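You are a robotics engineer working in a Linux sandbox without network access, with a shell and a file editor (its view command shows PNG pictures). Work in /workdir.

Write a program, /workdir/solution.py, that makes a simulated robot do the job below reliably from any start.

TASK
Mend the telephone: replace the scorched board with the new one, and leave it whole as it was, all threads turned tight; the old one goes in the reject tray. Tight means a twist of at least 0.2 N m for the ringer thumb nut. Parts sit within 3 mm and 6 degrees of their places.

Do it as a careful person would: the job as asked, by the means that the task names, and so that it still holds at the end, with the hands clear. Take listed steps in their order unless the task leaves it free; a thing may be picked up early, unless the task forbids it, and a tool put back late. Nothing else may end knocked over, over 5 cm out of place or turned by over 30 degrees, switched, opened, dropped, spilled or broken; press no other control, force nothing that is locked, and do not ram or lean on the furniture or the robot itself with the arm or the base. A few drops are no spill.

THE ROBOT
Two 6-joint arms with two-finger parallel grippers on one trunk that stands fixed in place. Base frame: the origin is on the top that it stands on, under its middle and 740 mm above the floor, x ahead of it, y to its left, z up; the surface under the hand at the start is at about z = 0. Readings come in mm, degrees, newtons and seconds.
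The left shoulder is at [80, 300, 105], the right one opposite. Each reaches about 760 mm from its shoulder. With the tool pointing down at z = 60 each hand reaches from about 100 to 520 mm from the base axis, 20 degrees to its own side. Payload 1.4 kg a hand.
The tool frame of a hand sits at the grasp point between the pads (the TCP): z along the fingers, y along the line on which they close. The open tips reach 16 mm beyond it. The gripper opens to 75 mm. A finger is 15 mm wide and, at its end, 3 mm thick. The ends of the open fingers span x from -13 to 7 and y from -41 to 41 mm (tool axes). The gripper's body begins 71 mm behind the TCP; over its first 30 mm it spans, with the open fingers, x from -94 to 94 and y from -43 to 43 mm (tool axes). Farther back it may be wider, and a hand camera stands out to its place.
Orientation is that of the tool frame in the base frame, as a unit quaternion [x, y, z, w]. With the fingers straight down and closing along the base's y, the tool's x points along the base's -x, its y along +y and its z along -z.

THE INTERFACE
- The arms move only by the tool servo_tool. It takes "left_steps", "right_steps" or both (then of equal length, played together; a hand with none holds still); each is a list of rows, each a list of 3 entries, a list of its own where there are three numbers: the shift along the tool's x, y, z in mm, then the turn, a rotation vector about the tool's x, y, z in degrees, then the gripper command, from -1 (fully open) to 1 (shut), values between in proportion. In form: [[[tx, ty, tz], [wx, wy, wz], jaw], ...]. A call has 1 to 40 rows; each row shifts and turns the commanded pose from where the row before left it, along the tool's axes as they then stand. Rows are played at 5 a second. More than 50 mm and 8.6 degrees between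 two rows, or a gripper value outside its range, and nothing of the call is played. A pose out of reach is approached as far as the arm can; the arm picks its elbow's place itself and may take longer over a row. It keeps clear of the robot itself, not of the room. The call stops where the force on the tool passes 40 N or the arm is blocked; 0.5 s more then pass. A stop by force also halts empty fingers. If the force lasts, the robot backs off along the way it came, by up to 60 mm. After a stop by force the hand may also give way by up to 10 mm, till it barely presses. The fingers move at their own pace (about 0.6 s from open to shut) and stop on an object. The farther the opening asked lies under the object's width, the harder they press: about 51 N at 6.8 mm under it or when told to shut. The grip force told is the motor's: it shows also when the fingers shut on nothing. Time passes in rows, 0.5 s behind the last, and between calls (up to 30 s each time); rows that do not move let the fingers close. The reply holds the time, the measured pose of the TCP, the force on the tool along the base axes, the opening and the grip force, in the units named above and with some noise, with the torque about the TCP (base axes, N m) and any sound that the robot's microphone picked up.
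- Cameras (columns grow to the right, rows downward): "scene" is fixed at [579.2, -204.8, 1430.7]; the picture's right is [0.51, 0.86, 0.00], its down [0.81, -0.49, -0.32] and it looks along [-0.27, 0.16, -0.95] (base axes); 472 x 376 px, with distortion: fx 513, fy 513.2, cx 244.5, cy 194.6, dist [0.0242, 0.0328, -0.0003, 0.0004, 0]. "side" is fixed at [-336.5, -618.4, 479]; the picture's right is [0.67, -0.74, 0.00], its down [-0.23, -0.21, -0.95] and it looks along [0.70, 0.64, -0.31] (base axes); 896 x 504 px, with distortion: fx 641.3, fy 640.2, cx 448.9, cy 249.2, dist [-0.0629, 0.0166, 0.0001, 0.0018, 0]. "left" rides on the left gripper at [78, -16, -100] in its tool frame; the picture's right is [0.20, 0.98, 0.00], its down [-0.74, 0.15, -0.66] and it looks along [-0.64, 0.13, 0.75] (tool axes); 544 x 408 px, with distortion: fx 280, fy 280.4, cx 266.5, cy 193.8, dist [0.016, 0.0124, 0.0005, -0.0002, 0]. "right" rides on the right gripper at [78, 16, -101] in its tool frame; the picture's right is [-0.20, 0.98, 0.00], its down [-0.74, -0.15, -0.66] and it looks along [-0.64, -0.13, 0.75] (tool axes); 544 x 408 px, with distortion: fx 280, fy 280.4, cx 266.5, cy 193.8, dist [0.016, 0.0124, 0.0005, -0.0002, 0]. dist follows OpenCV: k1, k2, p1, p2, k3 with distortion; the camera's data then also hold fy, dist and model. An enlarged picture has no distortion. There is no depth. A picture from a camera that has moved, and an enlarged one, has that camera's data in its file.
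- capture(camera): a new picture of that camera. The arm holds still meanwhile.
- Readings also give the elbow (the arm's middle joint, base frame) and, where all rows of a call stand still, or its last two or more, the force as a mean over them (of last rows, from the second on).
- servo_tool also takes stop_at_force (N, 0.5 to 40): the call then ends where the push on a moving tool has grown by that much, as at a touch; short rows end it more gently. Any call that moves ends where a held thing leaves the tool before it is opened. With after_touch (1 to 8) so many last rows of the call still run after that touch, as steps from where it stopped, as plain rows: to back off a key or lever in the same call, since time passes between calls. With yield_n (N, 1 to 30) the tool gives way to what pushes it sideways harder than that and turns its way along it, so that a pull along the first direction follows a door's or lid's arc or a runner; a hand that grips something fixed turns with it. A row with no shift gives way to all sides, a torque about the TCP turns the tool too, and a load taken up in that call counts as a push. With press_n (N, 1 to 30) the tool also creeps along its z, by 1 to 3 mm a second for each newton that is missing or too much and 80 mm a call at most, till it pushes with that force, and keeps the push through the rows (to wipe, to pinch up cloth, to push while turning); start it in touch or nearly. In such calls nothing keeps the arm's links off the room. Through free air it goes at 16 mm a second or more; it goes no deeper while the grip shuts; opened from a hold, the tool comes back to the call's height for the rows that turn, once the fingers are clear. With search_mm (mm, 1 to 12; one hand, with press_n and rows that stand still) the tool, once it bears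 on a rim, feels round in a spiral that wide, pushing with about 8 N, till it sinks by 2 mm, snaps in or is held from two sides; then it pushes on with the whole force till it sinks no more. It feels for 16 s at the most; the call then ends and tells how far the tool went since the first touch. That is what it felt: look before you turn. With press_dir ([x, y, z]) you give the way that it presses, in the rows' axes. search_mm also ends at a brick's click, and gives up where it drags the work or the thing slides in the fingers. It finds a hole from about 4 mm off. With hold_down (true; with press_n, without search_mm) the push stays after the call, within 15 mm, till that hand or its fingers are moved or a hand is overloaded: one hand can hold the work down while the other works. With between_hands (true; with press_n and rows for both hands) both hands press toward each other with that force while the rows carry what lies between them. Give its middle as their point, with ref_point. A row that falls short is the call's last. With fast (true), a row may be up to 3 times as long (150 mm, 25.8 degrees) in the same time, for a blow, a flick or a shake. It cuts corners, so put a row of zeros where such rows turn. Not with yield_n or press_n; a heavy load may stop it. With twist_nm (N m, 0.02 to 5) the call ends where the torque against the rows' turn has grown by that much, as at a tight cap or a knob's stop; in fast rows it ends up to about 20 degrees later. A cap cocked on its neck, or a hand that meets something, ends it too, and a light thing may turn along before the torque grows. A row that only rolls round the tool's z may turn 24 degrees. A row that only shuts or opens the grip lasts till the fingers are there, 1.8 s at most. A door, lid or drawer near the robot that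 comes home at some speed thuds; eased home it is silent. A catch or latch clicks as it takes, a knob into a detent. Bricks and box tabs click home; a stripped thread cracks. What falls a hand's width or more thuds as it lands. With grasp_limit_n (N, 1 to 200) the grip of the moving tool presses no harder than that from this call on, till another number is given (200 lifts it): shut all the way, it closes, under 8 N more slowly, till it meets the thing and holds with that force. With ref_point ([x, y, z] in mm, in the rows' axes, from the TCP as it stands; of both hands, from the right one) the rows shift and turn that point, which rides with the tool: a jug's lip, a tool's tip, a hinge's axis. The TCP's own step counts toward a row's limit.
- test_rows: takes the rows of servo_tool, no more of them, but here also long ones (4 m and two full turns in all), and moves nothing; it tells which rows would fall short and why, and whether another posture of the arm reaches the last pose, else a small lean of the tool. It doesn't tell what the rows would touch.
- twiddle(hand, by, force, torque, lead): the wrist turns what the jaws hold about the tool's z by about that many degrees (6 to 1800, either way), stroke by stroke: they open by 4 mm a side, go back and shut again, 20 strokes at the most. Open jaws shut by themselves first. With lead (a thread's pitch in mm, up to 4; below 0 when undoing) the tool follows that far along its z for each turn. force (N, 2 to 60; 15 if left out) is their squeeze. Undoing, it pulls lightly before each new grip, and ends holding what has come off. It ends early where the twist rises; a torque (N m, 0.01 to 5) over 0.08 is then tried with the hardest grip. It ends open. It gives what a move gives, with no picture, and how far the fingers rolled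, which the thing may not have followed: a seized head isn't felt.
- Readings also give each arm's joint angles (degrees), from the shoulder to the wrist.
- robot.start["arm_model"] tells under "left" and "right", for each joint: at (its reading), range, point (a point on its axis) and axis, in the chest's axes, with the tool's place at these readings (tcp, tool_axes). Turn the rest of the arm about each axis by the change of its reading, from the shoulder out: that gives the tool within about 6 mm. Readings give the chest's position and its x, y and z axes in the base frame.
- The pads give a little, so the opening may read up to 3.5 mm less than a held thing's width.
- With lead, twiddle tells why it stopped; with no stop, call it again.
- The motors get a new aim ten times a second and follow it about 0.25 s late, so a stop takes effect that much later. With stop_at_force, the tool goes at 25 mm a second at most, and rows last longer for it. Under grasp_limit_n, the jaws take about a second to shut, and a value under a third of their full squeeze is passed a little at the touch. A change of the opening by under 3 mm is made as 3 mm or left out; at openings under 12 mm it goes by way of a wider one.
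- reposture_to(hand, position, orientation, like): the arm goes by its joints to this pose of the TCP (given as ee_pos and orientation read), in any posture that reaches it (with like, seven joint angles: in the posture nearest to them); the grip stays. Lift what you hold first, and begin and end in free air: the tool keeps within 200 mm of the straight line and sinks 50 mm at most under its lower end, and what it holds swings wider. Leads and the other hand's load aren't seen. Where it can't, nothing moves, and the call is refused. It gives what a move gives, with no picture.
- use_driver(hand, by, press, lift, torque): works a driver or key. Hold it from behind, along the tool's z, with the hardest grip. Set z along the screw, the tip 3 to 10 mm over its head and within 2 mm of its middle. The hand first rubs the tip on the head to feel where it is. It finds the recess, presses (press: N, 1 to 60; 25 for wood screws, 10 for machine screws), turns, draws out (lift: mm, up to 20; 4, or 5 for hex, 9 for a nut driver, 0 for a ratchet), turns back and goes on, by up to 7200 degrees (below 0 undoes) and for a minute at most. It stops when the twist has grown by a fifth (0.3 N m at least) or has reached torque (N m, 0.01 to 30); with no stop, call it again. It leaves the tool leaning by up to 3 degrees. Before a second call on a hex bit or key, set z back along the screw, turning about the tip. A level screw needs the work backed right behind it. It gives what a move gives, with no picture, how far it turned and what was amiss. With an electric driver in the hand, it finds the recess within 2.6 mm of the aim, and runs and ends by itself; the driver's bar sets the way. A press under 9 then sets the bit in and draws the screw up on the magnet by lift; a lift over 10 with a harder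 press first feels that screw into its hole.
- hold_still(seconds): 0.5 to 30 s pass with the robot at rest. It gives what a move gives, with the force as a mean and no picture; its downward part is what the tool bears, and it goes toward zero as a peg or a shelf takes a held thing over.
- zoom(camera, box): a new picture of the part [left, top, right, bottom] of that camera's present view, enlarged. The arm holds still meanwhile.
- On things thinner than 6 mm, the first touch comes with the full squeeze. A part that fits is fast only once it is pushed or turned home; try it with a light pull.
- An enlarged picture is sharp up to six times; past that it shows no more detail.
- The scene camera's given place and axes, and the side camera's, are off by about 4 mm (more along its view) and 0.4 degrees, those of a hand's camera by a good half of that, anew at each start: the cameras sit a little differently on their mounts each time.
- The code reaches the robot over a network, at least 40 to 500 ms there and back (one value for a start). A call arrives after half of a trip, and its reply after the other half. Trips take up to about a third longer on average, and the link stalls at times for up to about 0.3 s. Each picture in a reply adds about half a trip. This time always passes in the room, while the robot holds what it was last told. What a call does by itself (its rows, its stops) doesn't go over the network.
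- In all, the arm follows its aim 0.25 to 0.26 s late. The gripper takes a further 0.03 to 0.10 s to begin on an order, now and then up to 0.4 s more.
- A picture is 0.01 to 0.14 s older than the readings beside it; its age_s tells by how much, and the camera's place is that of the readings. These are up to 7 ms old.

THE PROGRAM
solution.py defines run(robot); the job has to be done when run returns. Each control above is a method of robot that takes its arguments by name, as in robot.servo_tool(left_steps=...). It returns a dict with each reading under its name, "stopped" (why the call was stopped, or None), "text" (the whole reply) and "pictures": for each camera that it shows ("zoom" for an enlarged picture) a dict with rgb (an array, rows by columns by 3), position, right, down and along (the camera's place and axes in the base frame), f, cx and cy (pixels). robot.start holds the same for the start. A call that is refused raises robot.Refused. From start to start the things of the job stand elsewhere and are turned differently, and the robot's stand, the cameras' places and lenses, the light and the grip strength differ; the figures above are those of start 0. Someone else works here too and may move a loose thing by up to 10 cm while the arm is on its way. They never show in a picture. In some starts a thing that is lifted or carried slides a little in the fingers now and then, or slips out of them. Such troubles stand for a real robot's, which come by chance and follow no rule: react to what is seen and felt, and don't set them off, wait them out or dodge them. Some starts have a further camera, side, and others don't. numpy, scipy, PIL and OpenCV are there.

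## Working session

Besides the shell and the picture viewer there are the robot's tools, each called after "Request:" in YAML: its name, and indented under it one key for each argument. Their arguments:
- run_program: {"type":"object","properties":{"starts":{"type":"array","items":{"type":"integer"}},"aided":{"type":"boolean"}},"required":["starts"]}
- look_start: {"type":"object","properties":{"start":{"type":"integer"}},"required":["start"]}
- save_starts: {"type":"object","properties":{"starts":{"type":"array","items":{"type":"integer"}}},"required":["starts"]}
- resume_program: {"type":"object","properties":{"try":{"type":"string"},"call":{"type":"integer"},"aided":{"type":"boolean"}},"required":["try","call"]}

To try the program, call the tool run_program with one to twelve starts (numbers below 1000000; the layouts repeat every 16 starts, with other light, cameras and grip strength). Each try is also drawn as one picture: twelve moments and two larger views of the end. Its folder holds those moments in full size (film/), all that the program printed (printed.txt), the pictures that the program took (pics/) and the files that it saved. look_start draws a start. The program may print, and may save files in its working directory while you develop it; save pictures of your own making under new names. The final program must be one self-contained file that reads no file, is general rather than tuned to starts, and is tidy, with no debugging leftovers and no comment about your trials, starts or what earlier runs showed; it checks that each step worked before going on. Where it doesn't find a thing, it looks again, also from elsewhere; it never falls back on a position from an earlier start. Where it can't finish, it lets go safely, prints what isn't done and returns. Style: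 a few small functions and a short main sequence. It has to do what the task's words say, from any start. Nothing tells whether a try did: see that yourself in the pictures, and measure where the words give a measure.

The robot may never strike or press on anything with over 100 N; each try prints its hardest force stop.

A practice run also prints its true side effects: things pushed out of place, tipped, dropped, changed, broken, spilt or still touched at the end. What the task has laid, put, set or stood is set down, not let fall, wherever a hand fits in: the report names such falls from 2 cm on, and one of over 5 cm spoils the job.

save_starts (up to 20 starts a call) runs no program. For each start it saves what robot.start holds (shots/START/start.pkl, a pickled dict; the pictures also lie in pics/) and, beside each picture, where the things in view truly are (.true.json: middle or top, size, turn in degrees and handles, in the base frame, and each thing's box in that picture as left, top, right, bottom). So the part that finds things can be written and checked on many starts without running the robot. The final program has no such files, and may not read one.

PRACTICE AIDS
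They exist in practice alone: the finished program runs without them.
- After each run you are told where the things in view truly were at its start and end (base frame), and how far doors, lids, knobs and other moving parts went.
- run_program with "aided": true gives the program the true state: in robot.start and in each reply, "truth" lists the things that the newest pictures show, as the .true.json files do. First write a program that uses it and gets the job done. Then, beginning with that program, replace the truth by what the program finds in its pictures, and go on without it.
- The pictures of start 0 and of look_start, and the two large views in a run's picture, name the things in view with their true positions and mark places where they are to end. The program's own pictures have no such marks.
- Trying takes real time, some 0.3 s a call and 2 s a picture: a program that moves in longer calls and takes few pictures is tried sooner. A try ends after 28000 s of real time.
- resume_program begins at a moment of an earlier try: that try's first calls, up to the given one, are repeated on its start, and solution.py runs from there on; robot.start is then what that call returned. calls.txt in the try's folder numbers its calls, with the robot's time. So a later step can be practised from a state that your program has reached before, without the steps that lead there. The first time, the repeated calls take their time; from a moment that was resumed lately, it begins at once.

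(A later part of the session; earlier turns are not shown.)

View /tmp/a.png

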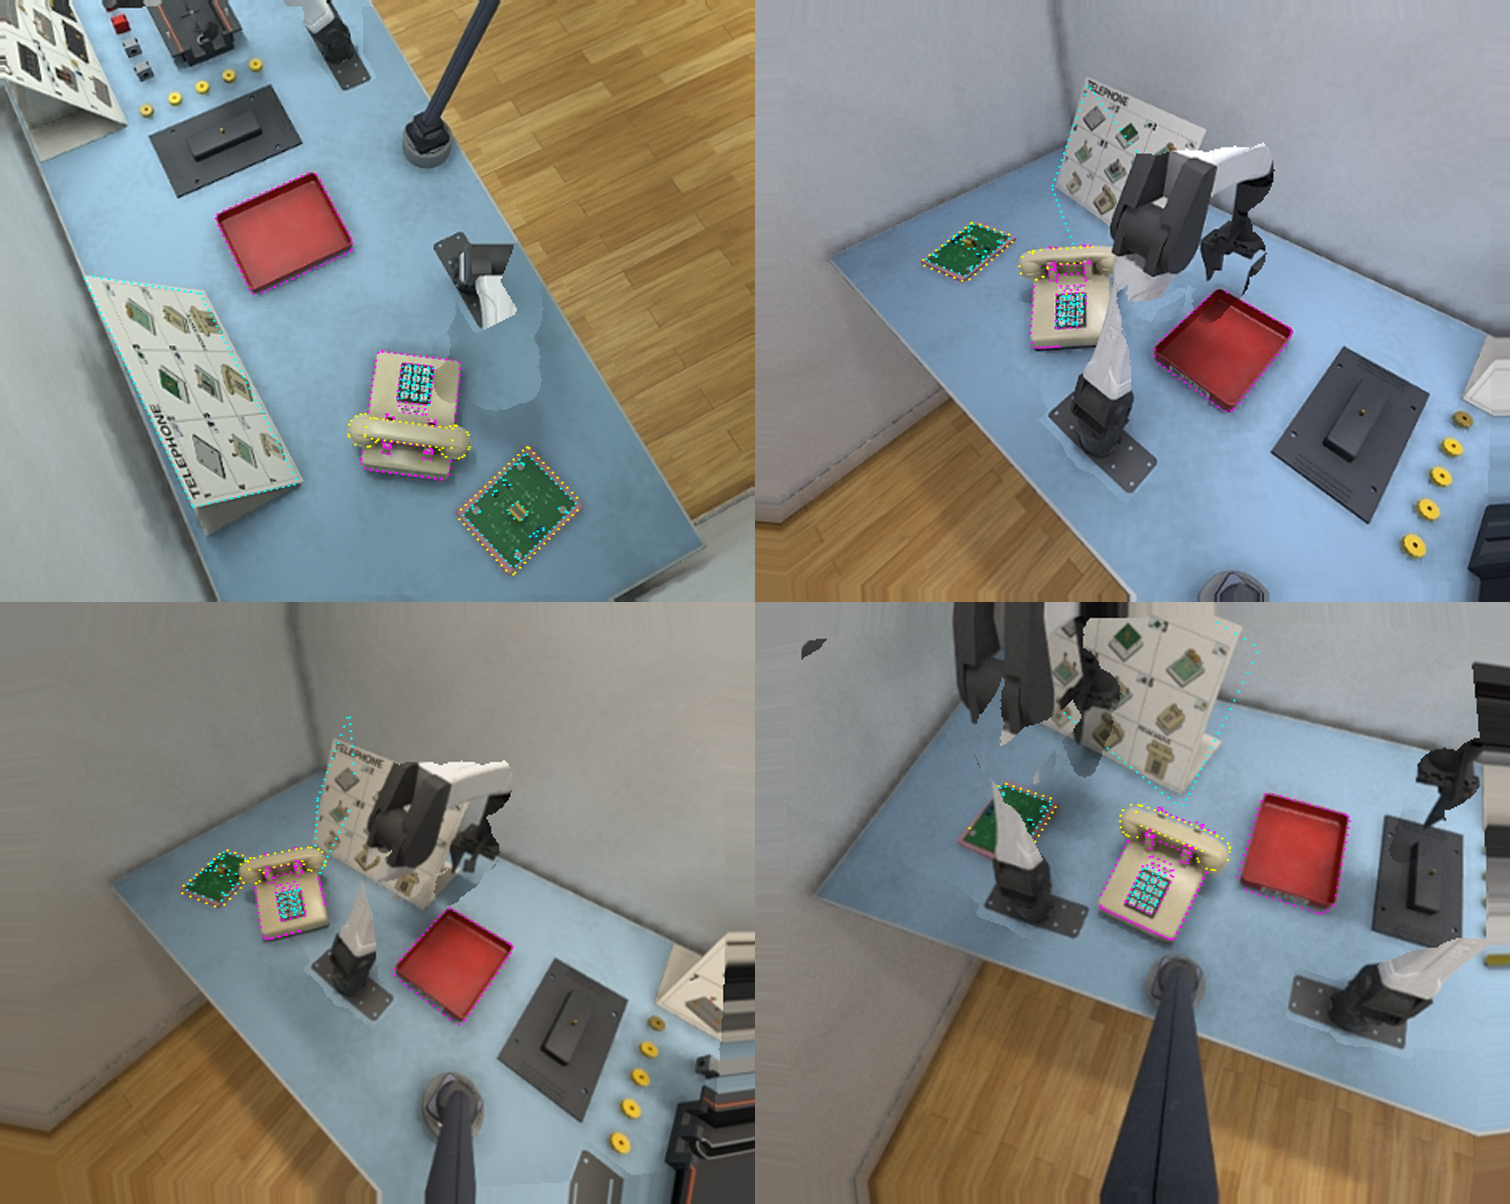

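```bash
cd /workdir && wc -l dev/p*.py dev/wrap.py && cat dev/p1_vision.py
```

```text
   303 dev/p1_vision.py
   100 dev/p2_models.py
   217 dev/p3_arm.py
   162 dev/p4_bench.py
   252 dev/p5_plan.py
   550 dev/p6_skills.py
  1584 dev/prog.py
   119 dev/wrap.py
  3287 total
"""Mend the telephone: take it apart, swap the scorched board for the new one, and put it together again.

Things are found by matching solid models to pictures: roughly in the scene camera, exactly in a hand's camera.
Every close look also corrects the model of that arm, whose readings are some millimetres and degrees off.
Poses are 4x4 matrices in the base frame; lengths are in mm and angles in degrees.
"""
from collections import namedtuple
from copy import copy
from itertools import product

import cv2
import numpy as np
from numpy.linalg import inv, norm
from scipy.spatial import ConvexHull
from scipy.spatial.transform import Rotation


class Trouble(Exception):
    """A step did not work."""


class Lost(Trouble):
    """A thing is not where it was thought to be."""

    def __init__(self, name):
        super().__init__(f"the {name} is not to be seen")
        self.name = name


# ---------------------------------------------------------------- poses

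def spin(axis, angle):
    """The turn, or a stack of turns, about a coordinate axis."""
    c, s = np.cos(np.radians(angle)), np.sin(np.radians(angle))
    i, j = (axis + 1) % 3, (axis + 2) % 3
    M = np.zeros(np.shape(angle) + (4, 4))
    M[..., axis, axis] = M[..., 3, 3] = 1
    M[..., i, i], M[..., j, j], M[..., j, i], M[..., i, j] = c, c, s, -s
    return M


def frame(point=(0, 0, 0), yaw=0.0):
    M = spin(2, yaw + np.zeros(np.shape(point)[:-1]))
    M[..., :3, 3] = point
    return M


def tool(point, heading, tilt):
    """A hand pointing down, its camera on the side away from the heading, its tips leaning toward the heading."""
    return frame(point, heading) @ spin(1, 180 - tilt)


def raised(M, height):
    return frame(np.multiply.outer(height, (0, 0, 1.0))) @ M


def motion(x):
    """The pose for a shift and a rotation vector."""
    M = frame(x[:3])
    M[:3, :3] = cv2.Rodrigues(np.radians(np.array(x[3:], float)))[0]
    return M


def change(A, B):
    """The shift and rotation vector from pose A to pose B, along A's axes."""
    M = inv(A) @ B
    return np.r_[M[:3, 3], Rotation.from_matrix(M[:3, :3]).as_rotvec(degrees=True)]


def has_moved(before, after, mm, degrees):
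    way = change(before, after)
    return norm(way[:3]) > mm or norm(way[3:]) > degrees


def is_at(M, wanted, mm):
    """Whether a pose is within so much of the wanted one over the table, with more play in height."""
    return norm((M - wanted)[:3, 3] * (1, 1, 0.4)) < mm and not has_moved(M, wanted, np.inf, 0.4 + mm / 2)


def put(M, points):
    return np.asarray(points, float) @ np.swapaxes(M[..., :3, :3], -1, -2) + (M[..., None, :3, 3] if np.ndim(points) > 1 else M[..., :3, 3])


def yaw_of(M):
    return np.degrees(np.arctan2(M[1, 0], M[0, 0]))


def lean_of(M):
    return np.degrees(np.arccos(np.clip(M[2, 2], -1, 1)))


def level(M, height):
    return frame((M[0, 3], M[1, 3], height), yaw_of(M))


def spread(mm, degrees, about=None):
    """Covariance of a pose that may be off by so much along the axes of the pose about, and round its origin."""
    lever = np.eye(6)
    if about is not None:
        lever[:3, :3] = lever[3:, 3:] = about[:3, :3]
        lever[:3, 3:] = np.radians(np.cross(about[:3, 3], about[:3, :3].T).T)
    return lever @ np.diag(np.r_[np.broadcast_to(mm, 3), np.broadcast_to(degrees, 3)] ** 2.0) @ lever.T


# ---------------------------------------------------------------- matching models to pictures

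TABLE_COLOUR = (120, 155, 190)
OPPONENT = np.array([[0.2, 0.2, 0.2], [1, -1, 0], [0.5, 0.5, -1]], np.float32).T
NO_EDGES, OUTLINE, CREASES, WINDOW = range(4)


def tone(rgb):
    """Brightness, red against green and yellow against blue; other light only adds a constant to each."""
    return np.log(np.asarray(rgb, np.float32) + 20) @ OPPONENT


class View:
    """A picture without distortion, with the camera's pose and a mask of where it shows the room."""

    def __init__(self, picture, pose=None):
        self.f, self.centre, self.rgb = picture["f"], np.array([picture["cx"], picture["cy"]]), picture["rgb"]
        self.clear = np.pad(np.ones(np.subtract(self.rgb.shape[:2], 6), np.uint8), 3)
        if "dist" in picture:
            lens = [np.array([[self.f, 0, picture["cx"]], [0, fy, picture["cy"]], [0, 0, 1]]) for fy in (picture["fy"], self.f)]
            maps = cv2.initUndistortRectifyMap(lens[0], np.array(picture["dist"], float), None, lens[1], self.clear.shape[::-1], cv2.CV_32FC1)
            self.rgb = cv2.remap(self.rgb, *maps, cv2.INTER_CUBIC, borderMode=cv2.BORDER_REPLICATE)
            self.clear &= cv2.remap(self.clear, *maps, cv2.INTER_NEAREST)
        self.pose, self.lit = pose, self.clear.copy()
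        if pose is None:
            self.pose = frame(picture["position"])
            self.pose[:3, :3] = Rotation.from_matrix(np.c_[picture["right"], picture["down"], picture["along"]]).as_matrix()

    def pixels(self, points):
        P = put(inv(self.pose), points)
        return (self.f * P[..., :2] / np.maximum(P[..., 2:], 5) + self.centre).astype(np.float32)

    def region(self, points, margin):
        """The mask of the convex body with these corners."""
        hull, mask = cv2.convexHull(self.pixels(points).round().astype(np.int32)), np.zeros_like(self.clear)
        depth = max(put(inv(self.pose), points.mean(0))[2], 50)
        return cv2.polylines(cv2.fillConvexPoly(mask, hull, 1), [hull], True, 1, max(1, int(2 * margin * self.f / depth)))

    def cover(self, points, margin):
        self.clear &= 1 - self.region(points, margin)

    def shows(self, uv):
        return sample(self.clear, uv, cv2.INTER_NEAREST) > 0


def sample(image, uv, how=cv2.INTER_LINEAR):
    grid = np.asarray(uv, np.float32).reshape(-1, uv.shape[-2], 2)
    return cv2.remap(image, grid, None, how).reshape(uv.shape[:-1] + image.shape[2:])


class Shape:
    """A rigid thing made of convex solids, each given as (corners, colour, which of its edges show)."""

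    def __init__(self, solids):
        self.solids, self.tones = solids, tone([colour for _, colour, _ in solids])
        self.points, self.windows = np.vstack([corners for corners, _, _ in solids]), np.array([kind == WINDOW for *_, kind in solids])
        self.low, self.high = self.points.min(0), self.points.max(0)
        steps = [np.linspace(a, b, int((b - a) / 45) + 2) for a, b in zip(self.low, self.high)]
        self.hull = np.array(list(product(steps[0], steps[1], steps[2][[0, -1]])))
        planes, edges = [], []
        for k, (corners, _, kind) in enumerate(solids):
            hull = ConvexHull(corners)
            normals, ends = hull.equations[:, :3], corners[hull.simplices]
            planes.append(hull.equations[np.unique(hull.equations.round(3), axis=0, return_index=True)[1]])
            for c, beside in enumerate(hull.neighbors.T):
                cos = (normals * normals[beside]).sum(1)
                rows = np.c_[ends[:, c - 1], ends[:, c - 2], normals, normals[beside], (cos < 0.6) & (kind == CREASES), np.full(len(cos), k)]
                edges.append(rows[(beside > np.arange(len(cos))) & (cos < 0.9999) & (kind != NO_EDGES)])
        self.planes, self.edges = np.vstack(planes).astype(np.float32), np.vstack(edges)
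        self.first = np.cumsum([0] + [len(p) for p in planes[:-1]])

    def cast(self, eye, points):
        """At what share of the way from the eye to each point each solid is met; inf where it is missed."""
        rate = (points - eye).astype(np.float32) @ self.planes[:, :3].T
        rate[rate == 0] = 1e-9
        share = -(self.planes @ np.r_[eye, 1]).astype(np.float32) / rate
        near = np.maximum.reduceat(np.where(rate < 0, share, -np.inf), self.first, 1)
        far = np.minimum.reduceat(np.where(rate > 0, share, np.inf), self.first, 1)
        return np.where((near < far) & (near > 0), near, np.inf)


def in_sight(view, points, others):
    """Which points no other thing hides; others holds (shape, pose)."""
    free = np.ones(len(points), bool)
    for shape, M in others:
        met = shape.cast(put(inv(M), view.pose[:3, 3]), put(inv(M), points[free]))
        free[free] = (met.min(1) > 0.997) | shape.windows[met.argmin(1)]
    return free


def outline(view, shape, M, others):
    """Points along the edges of a thing that show in the view, and the edges' directions, in the thing's frame."""
    eye = put(inv(M), view.pose[:3, 3])
    E = shape.edges
    front = [((eye - E[:, :3]) * E[:, k:k + 3]).sum(1) > 0 for k in (6, 9)]
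    E = E[(front[0] != front[1]) | (front[0] & (E[:, 12] > 0))]
    along, middle = E[:, 3:6] - E[:, :3], (E[:, :3] + E[:, 3:6]) / 2 - eye
    count = np.minimum(norm(np.cross(along, middle), axis=1) / norm(middle, axis=1) ** 2 * view.f / 4, 400)
    total = np.r_[0, np.cumsum(count)]
    at = np.arange(0.5, max(total[-1], 1))
    k = np.minimum(np.searchsorted(total, at), len(E)) - 1
    P = E[k, :3] + along[k] * ((at - total[k]) / count[k])[:, None]
    keep = view.shows(view.pixels(put(M, P)))
    P, k = P[keep], k[keep]
    met = shape.cast(eye, P)
    met[np.arange(len(P)), E[k, 13].astype(int)] = np.inf
    keep = (met.min(1) > 1 - 0.4 / norm(P - eye, axis=1)) & in_sight(view, put(M, P), others)
    return P[keep], along[k[keep]] / norm(along[k[keep]], axis=1)[:, None]


def contrast(view, shape, M, P, along):
    """Across each edge point: 1 where it goes from very dark to light, -1 where the other way, else 0."""
    eye = put(inv(M), view.pose[:3, 3])
    across = np.cross(along, P - eye)
    met = np.array([shape.cast(eye, P + side * 0.2 * across / norm(across, axis=1)[:, None]) for side in (-1, 1)])
    before, after = np.where(np.isfinite(met.min(2)), shape.tones[met.argmin(2), 0], tone(TABLE_COLOUR)[0])
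    return np.sign(after - before) * (abs(after - before) > 0.5)


def edge_peaks(view, soft, uv, normals, signs, reach):
    """Strength and offset of the picture's edges along a search line through each point."""
    k = np.arange(-reach - 2, reach + 3)
    line = uv[:, None] + k[:, None] * normals[:, None]
    beside = 1.2 * normals[:, None, ::-1] * (1, -1)
    left, middle, right = (sample(soft, line + side * beside) for side in (-1, 0, 1))
    mean = (left + middle + right) / 3
    rise = mean[:, 2:] - mean[:, :-2]
    slope = norm(rise, axis=2) * (rise.sum(2) * signs[:, None] >= 0)
    before, here, after = slope[:, :-2], slope[:, 1:-1], slope[:, 2:]
    peak = (here > before) & (here >= after) & view.shows(line[:, 2:-2])
    strength = np.maximum(here - norm(left - right, axis=2)[:, 2:-2] / 1.2, 0) / (mean[:, 2:-2].mean(2) + 40) * peak
    return strength / (strength + 0.15), k[2:-2] + peak * 0.5 * (before - after) / np.minimum(before + after - 2 * here, -1e-6)


def fit(view, shape, expected, cov, others=(), start=None, reaches=(12, 6, 3)):
    """Move a thing's model onto the picture's edges. Gives the pose, its covariance and how well the edges agree."""
    soft = cv2.GaussianBlur(view.rgb.astype(np.float32), (0, 0), 0.7)
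    M, prior = expected if start is None else start, inv(cov)
    for reach in reaches:
        P, along = outline(view, shape, M, others)
        if len(P) < 20:
            return expected, cov, 0.0
        uv, seen = view.pixels(put(M, P)), inv(view.pose) @ M
        normals = (view.pixels(put(M, P + 0.3 * along)) - uv)[:, ::-1] * (1, -1)
        normals /= norm(normals, axis=1)[:, None] + 1e-9
        strength, offset = edge_peaks(view, soft, uv, normals, contrast(view, shape, M, P, along), reach)
        C = put(seen, P)
        pull = (np.c_[normals, -(normals * C[:, :2]).sum(1) / C[:, 2]] * view.f / C[:, 2:]) @ seen[:3, :3]
        J, x, off = np.c_[pull, np.radians(np.cross(P, pull))], np.zeros(6), change(expected, M)
        for sigma in np.geomspace(reach * 0.7, max(reach * 0.25, 0.8), 6):
            votes = strength * np.exp(-0.5 * ((offset - (J @ x)[:, None]) / sigma) ** 2)
            weight, wanted = votes.max(1), offset[np.arange(len(P)), votes.argmax(1)]
            H = (J.T * weight) @ J / 4 + prior
            x = np.linalg.solve(H, J.T @ (weight * wanted) / 4 - prior @ off)
        M = M @ motion(x)
    return M, inv(H), float(weight.mean())


def best_fit(view, shape, expected, cov, others, starts):
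    return max((fit(view, shape, expected, cov, others, start, (5, 3, 3)) for start in starts), key=lambda match: match[2])


def speckles(view, shape, M, others, count):
    """Points in sight on a thing and on the table round it, with the tones that they should have."""
    eye, rim = put(inv(M), view.pose[:3, 3]), np.r_[np.full(2, 8 + 0.06 * norm(shape.high - shape.low)), 0]
    P = np.random.default_rng(0).uniform(shape.low - rim, shape.high + rim, (count, 3))
    met = shape.cast(eye, P)
    on = np.isfinite(met.min(1))
    P = put(M, eye + (P - eye) * np.where(on, met.min(1), -eye[2] / np.minimum(P[:, 2] - eye[2], -1))[:, None])
    keep = in_sight(view, P, others)
    return P[keep], np.where(on[:, None], shape.tones[met.argmin(1)], tone(TABLE_COLOUR))[keep]


def scan(view, shape, M, radius, turns, step, others=(), count=400):
    """The best match by colour among poses shifted over the table and turned. Gives its score (1 at best) and pose."""
    grid = np.arange(-(radius // step), radius // step + 1) * step
    shifts = np.stack(np.meshgrid(grid, grid, 0), -1).reshape(-1, 3)
    shifts = shifts[norm(shifts, axis=1) <= radius]
    lens = np.array([[view.f, 0, view.centre[0]], [0, view.f, view.centre[1]], [0, 0, 1]]) @ view.pose[:3, :3].T
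    tones = cv2.GaussianBlur(tone(view.rgb), (0, 0), max(0.8, 0.4 * step * view.f / norm(M[:3, 3] - view.pose[:3, 3])))
    layers = np.dstack([tones, (tones ** 2).sum(2), np.ones_like(view.clear)]) * view.clear[..., None]
    best = (0.0, M)
    for turned in M @ spin(2, np.array(turns, float)):
        P, wanted = speckles(view, shape, turned, others, count)
        if len(P) < 30:
            continue
        u, v, depth = np.float32(lens @ shifts.T)[:, :, None] + np.float32(lens @ (P - view.pose[:3, 3]).T)[:, None]
        depth = np.maximum(depth, 5)
        seen = cv2.remap(layers, u / depth, v / depth, cv2.INTER_NEAREST)
        sums = np.c_[wanted, (wanted ** 2).sum(1), np.ones(len(P), np.float32)].T @ seen
        n, mean_seen, mean_wanted = sums[:, 4, 4] + 1e-3, sums[:, 4, :3], sums[:, :3, 4]
        common = np.trace(sums[:, :3, :3], axis1=1, axis2=2) - (mean_seen * mean_wanted).sum(1) / n
        each = sums[:, 4, 3] + sums[:, 3, 4] - (mean_seen ** 2 + mean_wanted ** 2).sum(1) / n
        score = 2 * common / (each + 0.01) * np.minimum(n / len(P) / 0.4, 1)
        if score.max() > best[0]:
            best = (float(score.max()), frame(shifts[score.argmax()]) @ turned)
    return best
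```

```bash
cd /workdir && cat dev/p2_models.py dev/p3_arm.py
```

```text
# ---------------------------------------------------------------- the things
# Each has its origin in the middle of its underside. The telephone's x runs along the handset, its y to the rear.

CREAM, DARK, STEEL, WHITE = (190, 175, 135), (50, 50, 54), (160, 160, 165), (205, 203, 198)


def rect(width, depth, z, x=0, y=0, corner=0):
    sx, sy = np.array([1, -1, -1, 1]), np.array([1, 1, -1, -1])
    return np.vstack([np.c_[x + sx * (width / 2 - corner * (1 - np.cos(a))), y + sy * (depth / 2 - corner * (1 - np.sin(a))), np.full(4, z)]
                      for a in np.linspace(0, np.pi / 2, 4 if corner else 1)])


def box(width, depth, low, high, x=0, y=0, corner=0):
    return np.vstack([rect(width, depth, z, x, y, corner) for z in (low, high)])


def lathe(profile, x=0, y=0, sides=20):
    a = np.arange(sides) * 2 * np.pi / sides
    return np.vstack([np.c_[x + r * np.cos(a), y + r * np.sin(a), np.full(sides, z)] for r, z in profile])


def base_solids():
    solids = [(box(156, 216, 0, 11.5, corner=10), DARK, NO_EDGES), (box(156, 216, 11.5, 12, corner=10), DARK, OUTLINE),
              (np.vstack([rect(148.4, 208.4, 12, corner=5), rect(146, 206, 16, corner=5)]), STEEL, OUTLINE)]
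    for x, y in product((-52, 52), (-50, 62)):
        solids += [(lathe([(6.9, 16), (6.9, 18)], x, y, 16), STEEL, CREASES), (lathe([(3, 18), (3, 30), (1.8, 32)], x, y, 12), STEEL, OUTLINE)]
    return solids


def board_solids(transformer):
    solids = [(box(124, 160, 0, 2), (45, 110, 55)), (box(27.7, 21.5, 2, 23.7, 0, 7.8), transformer),
              (lathe([(5, 2), (5, 11.9)], 48, 12.7, 12), DARK), (box(17.7, 7, 2, 4.6, 47, -13.8), DARK)]
    solids += [(lathe([(5, 2), (5, 11.5)], -48, y, 12), (30, 55, 120)) for y in (-1.3, 16.7)]
    solids += [(lathe([(7, 2), (7, 2.1)], x, y, 16), WHITE) for x in (-52, 52) for y in (-55, 57)]
    return [(corners, colour, OUTLINE) for corners, colour in solids]


def ringer_solids():
    bells = [(lathe([(20, 5), (20.5, 13.3), (17.4, 19.9), (4, 23)], x), (165, 130, 45), OUTLINE) for x in (-22.4, 22.4)]
    coil = lathe([(4.9, -10.6), (4.9, 10.6)], 8, -17, 12)[:, ::-1]
    return [(box(122, 44, 0, 3), STEEL, OUTLINE), (coil, (160, 75, 35), OUTLINE)] + bells


def nut_solids():
    return [(lathe([(12, 25), (12, 35)]), DARK, OUTLINE), (lathe([(6.7, 0), (6.7, 25)]), DARK, OUTLINE),
            (lathe([(3.1, 34.9), (3.1, 35.1)], sides=12), (10, 10, 10), OUTLINE)]


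def keypad_solids():
    face = frame((0, 0, 31.1)) @ spin(0, 12)
    keys = [(put(face, box(11.7, 11.7, 0, 4.3, 17 * i, 17.3 * j - 0.3)), WHITE, OUTLINE) for i in (-1, 0, 1) for j in (-1.5, -0.5, 0.5, 1.5)]
    return [(np.vstack([rect(55.2, 72.4, 0), put(face, rect(55.2, 74, 0))]), DARK, OUTLINE), (box(122, 21, 0, 2.6), STEEL, OUTLINE)] + keys


def housing_solids():
    def roof(corners):
        return corners + np.outer(np.minimum(54.8, 51 + 0.214 * corners[:, 1]), (0, 0, 1))

    eaves = np.vstack([rect(156, 216, -4.3, corner=9), rect(156, 0, -4.3, y=18), rect(147, 207, 0, corner=6), rect(147, 0, 0, y=18)])
    solids = [(np.vstack([rect(156, 216, 0, corner=9), roof(eaves)]), CREAM, OUTLINE), (roof(box(59.2, 77.2, 0, 0.2, y=-50.2)), (75, 80, 90), WINDOW),
              (roof(box(50, 10.7, 0, 0.2, y=2)), WHITE, OUTLINE), (box(72, 21.3, 54.8, 81.2, y=52), CREAM, CREASES)]
    for x in (-36.1, 36.1):
        solids.append((np.vstack([rect(13.3, 66.4, 54.8, x, 52), rect(13.3, 54.7, 84, x, 52)]), CREAM, CREASES))
        solids += [(np.vstack([rect(13.3, 7.7, 84, x, 52 + s * 23.5), rect(13.3, 3.7, 99, x, 52 + s * 25)]), CREAM, CREASES) for s in (-1, 1)]
    return solids


def handset_solids():
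    ring = lathe([(1, 0)], sides=16)
    ring = np.sign(ring) * abs(ring) ** 0.6
    handle = np.vstack([np.c_[np.full(16, x), 17.2 * ring[:, 0], (top + 26 + (top - 26) * ring[:, 1]) / 2]
                        for x, top in ((-74, 44.4), (-45, 47.5), (45, 47.5), (74, 44.4))])
    return [(handle, CREAM, OUTLINE)] + [(lathe([(28, 0), (28, 11), (25.8, 26.5), (16, 38.9)], x, sides=24), CREAM, OUTLINE) for x in (-79, 79)]


def finger_solids(opening):
    """The fingers' tips and shanks in the tool frame."""
    sections = [(15, -6.2, 3.9, 2.6), (-8.3, -24.6, 2.8, 9.1), (-64, -66, 8, 31)]
    rings = [np.array([(x, opening / 2 + y, z) for x, y in ((front, 0), (back, 0), (back, thick), (front, min(thick, 8)))])
             for z, front, back, thick in sections]
    return [(np.vstack(rings[k:k + 2]) * (1, side, 1), DARK, OUTLINE) for k in (0, 1) for side in (-1, 1)]


SHEET = frame((0, -96, 0)) @ spin(0, -28)
NUTS = ("left nut", "right nut")
SHAPES = {name: Shape(solids) for name, solids in {
    "base": base_solids(), "scorched board": board_solids((40, 36, 34)) + [(lathe([(34, 2), (34, 2.1)], 0, 5, 12), (55, 48, 42), NO_EDGES)],
    "new board": board_solids((190, 145, 30)), "ringer": ringer_solids(), "left nut": nut_solids(), "right nut": nut_solids(),
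    "keypad": keypad_solids(), "housing": housing_solids(), "handset": handset_solids(),
    "pad": [(box(140, 180, 0, 8, corner=4), (185, 115, 130), OUTLINE)], "tray": [(box(180, 220, 0, 32, corner=12), (170, 45, 40), OUTLINE)],
    "leaflet": [(put(SHEET, box(420, 3, 0, 300)), (200, 198, 188), OUTLINE)]}.items()}
SEATS = {"scorched board": (0, 5, 18), "new board": (0, 5, 18), "ringer": (0, 62, 20), "left nut": (-52, 62, 23), "right nut": (52, 62, 23),
         "keypad": (0, -50, 20), "housing": (0, 0, 12), "handset": (0, 52, 71)}


def joined(parts):
    """One shape from several things, given as {name: pose in the new shape's frame}."""
    return Shape([(put(M, corners), colour, kind) for name, M in parts.items() for corners, colour, kind in SHAPES[name].solids])


# ---------------------------------------------------------------- the arms
# Joints: azimuth, shoulder, elbow, wrist pitch, wrist swing, roll.

JOINT_LIMITS = np.array([[-140, -70, 10, -88, -75, -118], [140, 100, 170, 88, 75, 118]])
FRICTION = np.array([0.1, 0.25, 0.1, 0.13, 0.14, 0.1])
STIFFNESS = np.array([80, 80, 80, 10, 10, 10])
# How far the readings may be off: at the joints, at the tool, at the foot; last, the place of the thing looked at.
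DOUBT = np.r_[np.full(6, 2.0), 2, 2, 2, 0.7, 0.7, 0.7, 10, 10, 4, 1, 1, 1.5, 0, 0, 0]
WIDEST, ARM_BALLS = 75, 12


def links(q):
    """Poses of upper arm, forearm, wrist and tool, seen from the arm's foot; q may be a stack."""
    q = np.moveaxis(q, -1, 0)
    upper = spin(2, q[0]) @ frame((20, 0, 105)) @ spin(1, q[1])
    fore = upper @ frame((0, 0, 264)) @ spin(1, q[2] - 90)
    wrist = fore @ frame((245, 0, 60)) @ spin(1, q[3] + 90)
    return upper, fore, wrist, wrist @ frame((0, 0, 74)) @ spin(0, -q[4]) @ spin(2, q[5]) @ frame((44, 0, 166.25))


def joints(M):
    """The inverse of links for a tool pose or a stack of them; NaN where it is out of reach."""
    x, z = M[..., :3, 0], M[..., :3, 2]
    wrist = M[..., :3, 3] - 166.25 * z - 44 * x
    azimuth = np.arctan2(wrist[..., 1], wrist[..., 0])
    out, across = (np.stack([np.cos(a), np.sin(a), 0 * a], -1) for a in (azimuth, azimuth + np.pi / 2))
    pitch = np.arctan2((z * out).sum(-1), z[..., 2]) % (2 * np.pi)
    unrolled = np.cross(across, np.sin(pitch)[..., None] * out + np.multiply.outer(np.cos(pitch), (0, 0, 1)))
    roll = np.arctan2((np.cross(unrolled, x) * z).sum(-1), (unrolled * x).sum(-1))
    r, h = (wrist * out).sum(-1) - 74 * np.sin(pitch) - 20, wrist[..., 2] - 74 * np.cos(pitch) - 105
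    span, upper, fore = np.hypot(r, h), 264, np.hypot(245, 60)
    with np.errstate(invalid="ignore"):
        shoulder = np.arctan2(r, h) - np.arccos((upper ** 2 + span ** 2 - fore ** 2) / (2 * upper * span))
        elbow = np.pi - np.arccos((upper ** 2 + fore ** 2 - span ** 2) / (2 * upper * fore)) + np.arctan2(60, 245)
    return np.degrees(np.stack([azimuth, shoulder, elbow, pitch - shoulder - elbow, np.arcsin((z * across).sum(-1)), roll], -1))


def leeway(q):
    """Degrees left to the nearest joint limit; below zero where there is no such posture."""
    return np.nan_to_num(np.minimum(q - JOINT_LIMITS[0], JOINT_LIMITS[1] - q).min(-1), nan=-99)


def give(q):
    """How far the joints' aims must lie beyond their posture to press the tool down with one newton."""
    lever = (links(q + np.degrees(1e-4) * np.eye(6))[-1][:, 2, 3] - links(q)[-1][2, 3]) * 10
    return -np.degrees(lever / STIFFNESS)


def finely(path, step):
    """A path through postures, filled in so that no joint moves by more than step at once."""
    legs = [np.linspace(a, b, int(abs(b - a).max() / step) + 2)[1:] for a, b in zip(path, path[1:])]
    return np.vstack([path[0]] + legs)


def paced(path, pace):
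    """Postures along a path, one for each row, starting and ending gently; pace is the longest shift in a row."""
    path = finely(path, 2)
    M = links(path)[-1]
    turn = np.degrees(np.arccos(np.clip(((M[1:, :3, :3] * M[:-1, :3, :3]).sum((1, 2)) - 1) / 2, -1, 1)))
    rows = np.r_[0, np.cumsum(np.hypot(norm(np.diff(M[:, :3, 3], axis=0), axis=1) / pace, turn / min(pace / 2, 7.5)))]
    t = np.arange(1, np.ceil(rows[-1]) + 5)
    done = np.cumsum(np.minimum(np.minimum(t / 2, t[::-1] / 5), 1))
    return np.transpose([np.interp(done / done[-1] * rows[-1], rows, joint) for joint in path.T])


class Arm:
    """One arm with its hand and camera. Postures are as the motors read them; poses are as the camera finds them."""

    def __init__(self, robot, side):
        self.robot, self.side, self.sign = robot, side, 1 if side == "left" else -1
        self.foot = frame((60, 300 * self.sign, 0))
        self.errors, self.doubt, self.mark, self.trained = np.zeros(21), np.diag(DOUBT ** 2), None, False
        self.lead, self.droop, self.push = np.zeros(6), np.zeros(6), 0
        self.jaws, self.held, self.grip, self.in_hand = WIDEST, None, None, None
        self.last_view, self.likeness, self.heard = None, 0, ""
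        self.aim = self.note(robot.start)
        self.goal = self.home = self.q
        self.mount = frame((77, -16.3 * self.sign, -100.5))
        self.mount[:3, :3] = self.aim[:3, :3].T @ View(robot.start["pictures"][side]).pose[:3, :3]

    def note(self, reply):
        read = frame(reply[self.side + "_ee_pos"])
        read[:3, :3] = Rotation.from_quat(reply[self.side + "_orientation"]).as_matrix()
        self.q = joints(inv(self.foot) @ read)
        self.opening, self.force, self.torque = (np.array(reply[f"{self.side}_{key}"]) for key in ("opening", "force", "ft_torque"))
        return read

    def pose(self, q=None, errors=None):
        q, e = self.q if q is None else q, self.errors if errors is None else errors
        return self.foot @ motion(e[12:18]) @ links(q + e[:6])[-1] @ motion(e[6:12])

    def posture(self, M):
        return joints(inv(self.foot @ motion(self.errors[12:18])) @ M @ inv(motion(self.errors[6:12]))) - self.errors[:6]

    def balls(self, q):
        """Balls (x, y, z, radius) that cover the moving links, the hand last, for a posture or a stack of them."""
        def chain(first, last, count):
            return np.linspace(first, last, count)

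        half = self.jaws / 2
        hand = [chain((-44, 0, -160, 42), (-44, 0, -125, 42), 2), chain((10, 0, -125, 14), (78, -16 * self.sign, -105, 24), 4)]
        for s in (-1, 1):
            hand += [chain((-70, s * 20, -92, 28), (-15, s * 20, -92, 28), 3), [(-72, s * (half + 10), -66, 24)],
                     chain((-1, s * (half + 2), 11, 6), (-27, s * (half + 8), -58, 28), 6)]
        parts = [chain((0, 0, 130, 48), (0, 0, 264, 56), 3), np.vstack([chain((0, 0, 55, 60), (245, 0, 60, 44), 6)]),
                 np.vstack([chain((0, 0, 0, 46), (0, 0, 74, 46), 2), [(-62, 0, 70, 44)]]), np.vstack(hand)]
        poses = [self.foot @ motion(self.errors[12:18]) @ M for M in links(q + self.errors[:6])]
        return np.concatenate([np.concatenate([put(M, B[:, :3]), B[:, 3:] + np.zeros(M.shape[:-2] + (1, 1))], -1) for M, B in zip(poses, parts)], -2)

    def play(self, postures, free, **limits):
        """Send one row for each posture, aiming past it by the joints' friction and droop. Gives why the arm stopped, if it did."""
        for first in range(0, len(postures), 40):
            rows = []
            for q in postures[first:first + 40]:
                self.lead = np.where(abs(q - self.goal) > 0.01, np.sign(q - self.goal) * FRICTION, self.lead)
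                aim = self.foot @ links(q + self.lead + self.droop + self.push * give(q))[-1]
                row = change(self.aim, aim)
                row /= max(1, norm(row[:3]) / 49, norm(row[3:]) / 8.5)
                rows.append([row[:3].tolist(), row[3:].tolist(), float(1 - 2 * self.jaws / WIDEST)])
                self.aim, self.goal = self.aim @ motion(row), q
            reply = self.robot.servo_tool(**{self.side + "_steps": rows}, **limits)
            read = self.note(reply)
            self.heard += reply["text"].partition("heard:")[2]
            short = "out of reach" in reply["text"] and has_moved(read, self.aim, 12, 6)
            if reply["stopped"] or short:
                self.aim, self.goal, self.lead, self.droop, self.push = read, self.q, np.zeros(6), np.zeros(6), 0
                return reply["stopped"] or "out of reach"
        if free:
            self.droop, self.goal = np.clip(self.droop + self.goal - self.q, -3, 3), self.q

    def follow(self, path, pace=35, free=True):
        """Move through postures. In a free move the hand touches nothing, so what it falls short by is droop."""
        path = np.vstack([self.goal, path])
        if leeway(path[1:]).min() < 0:
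            raise Trouble("the way is out of reach")
        stopped = self.play(paced(path, pace), free)
        if stopped:
            raise Trouble(f"the {self.side} arm was stopped: {stopped}")

    def glide(self, M, pace=15, free=True):
        """Move the tool along a straight line."""
        start = self.pose(self.goal)
        way = change(start, M)
        self.follow(self.posture(np.array([start @ motion(way * t) for t in np.linspace(0, 1, 9)[1:]])), pace, free)

    def settle(self, M, mm):
        """Glide to a pose and take out what the joints fall short by."""
        if has_moved(self.pose(self.goal), M, 3, 2):
            self.glide(M)
        wanted = self.posture(M)
        for _ in range(6):
            if is_at(self.pose(), M, mm):
                return
            self.play([np.where(abs(wanted - self.q) > 0.05, wanted, self.goal)], True)

    def relax(self):
        """Stop pushing and bearing, without moving."""
        self.goal, self.lead, self.droop = self.q, np.zeros(6), np.zeros(6)
        self.press(0)

    def press(self, force):
        self.push = force
        self.play([self.goal] * 3, False)

    def open_to(self, width):
        self.jaws = width
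        self.play([self.goal], False)

    def view(self):
        """A new picture of the hand's camera, with the hand itself masked out."""
        M = self.pose()
        view = View(self.robot.capture(camera=self.side)["pictures"][self.side], M @ self.mount)
        view.cover(put(M, box(70, 160, -90, -56, -55)), 2)
        self.last_view = view
        return view

    def load(self):
        """The pose of the thing in the hand."""
        return self.pose() @ self.in_hand

    def fingers(self):
        return Shape(finger_solids(self.opening)), self.pose()

    def find_fingers(self):
        """Correct the camera's place on the hand by where it sees the fingertips."""
        view, M, solids = self.view(), self.pose(), finger_solids(self.opening)
        found, _, quality = fit(view, Shape(solids[:2]), M, spread(2.5, 0.25, self.mount), [(Shape(solids[2:]), M)], reaches=(18, 12, 8, 4, 3))
        if quality > 0.25:
            self.mount = inv(found) @ view.pose

    def watch(self, name, M, doubt=(10, 10, 4)):
        """Take a thing at rest as the mark by which to learn; doubt is how far it may be shifted and turned from this pose."""
        self.mark, self.errors[18:] = (name, M), 0
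        self.doubt[18:], self.doubt[:, 18:] = 0, 0
        self.doubt[18:, 18:] = np.diag(np.square(doubt))

    def expect(self):
        """Where the mark should appear, the covariance of that, and how it depends on the errors."""
        def thing(e):
            return self.mark[1] @ frame((e[18], e[19], 0), e[20])

        def seen(e):
            return inv(self.pose(errors=e)) @ thing(e)

        self.doubt += np.diag((DOUBT / 100) ** 2)
        here = seen(self.errors)
        J = np.transpose([change(here, seen(self.errors + step)) for step in np.eye(21) * 0.01]) / 0.01
        return thing(self.errors), J @ self.doubt @ J.T + spread(0.4, 0.15, inv(here)) + spread(0.2, 0.15), J

    def learn(self, expected, cov, J, found, found_cov):
        """Correct the errors by a look at a thing. Gives the thing's pose as the corrected arm has it."""
        seen, gain = inv(self.pose()) @ found, self.doubt @ J.T @ inv(cov)
        self.errors = self.errors + gain @ change(expected, found)
        self.doubt = self.doubt - gain @ (cov - found_cov) @ gain.T
        return self.pose() @ seen
```

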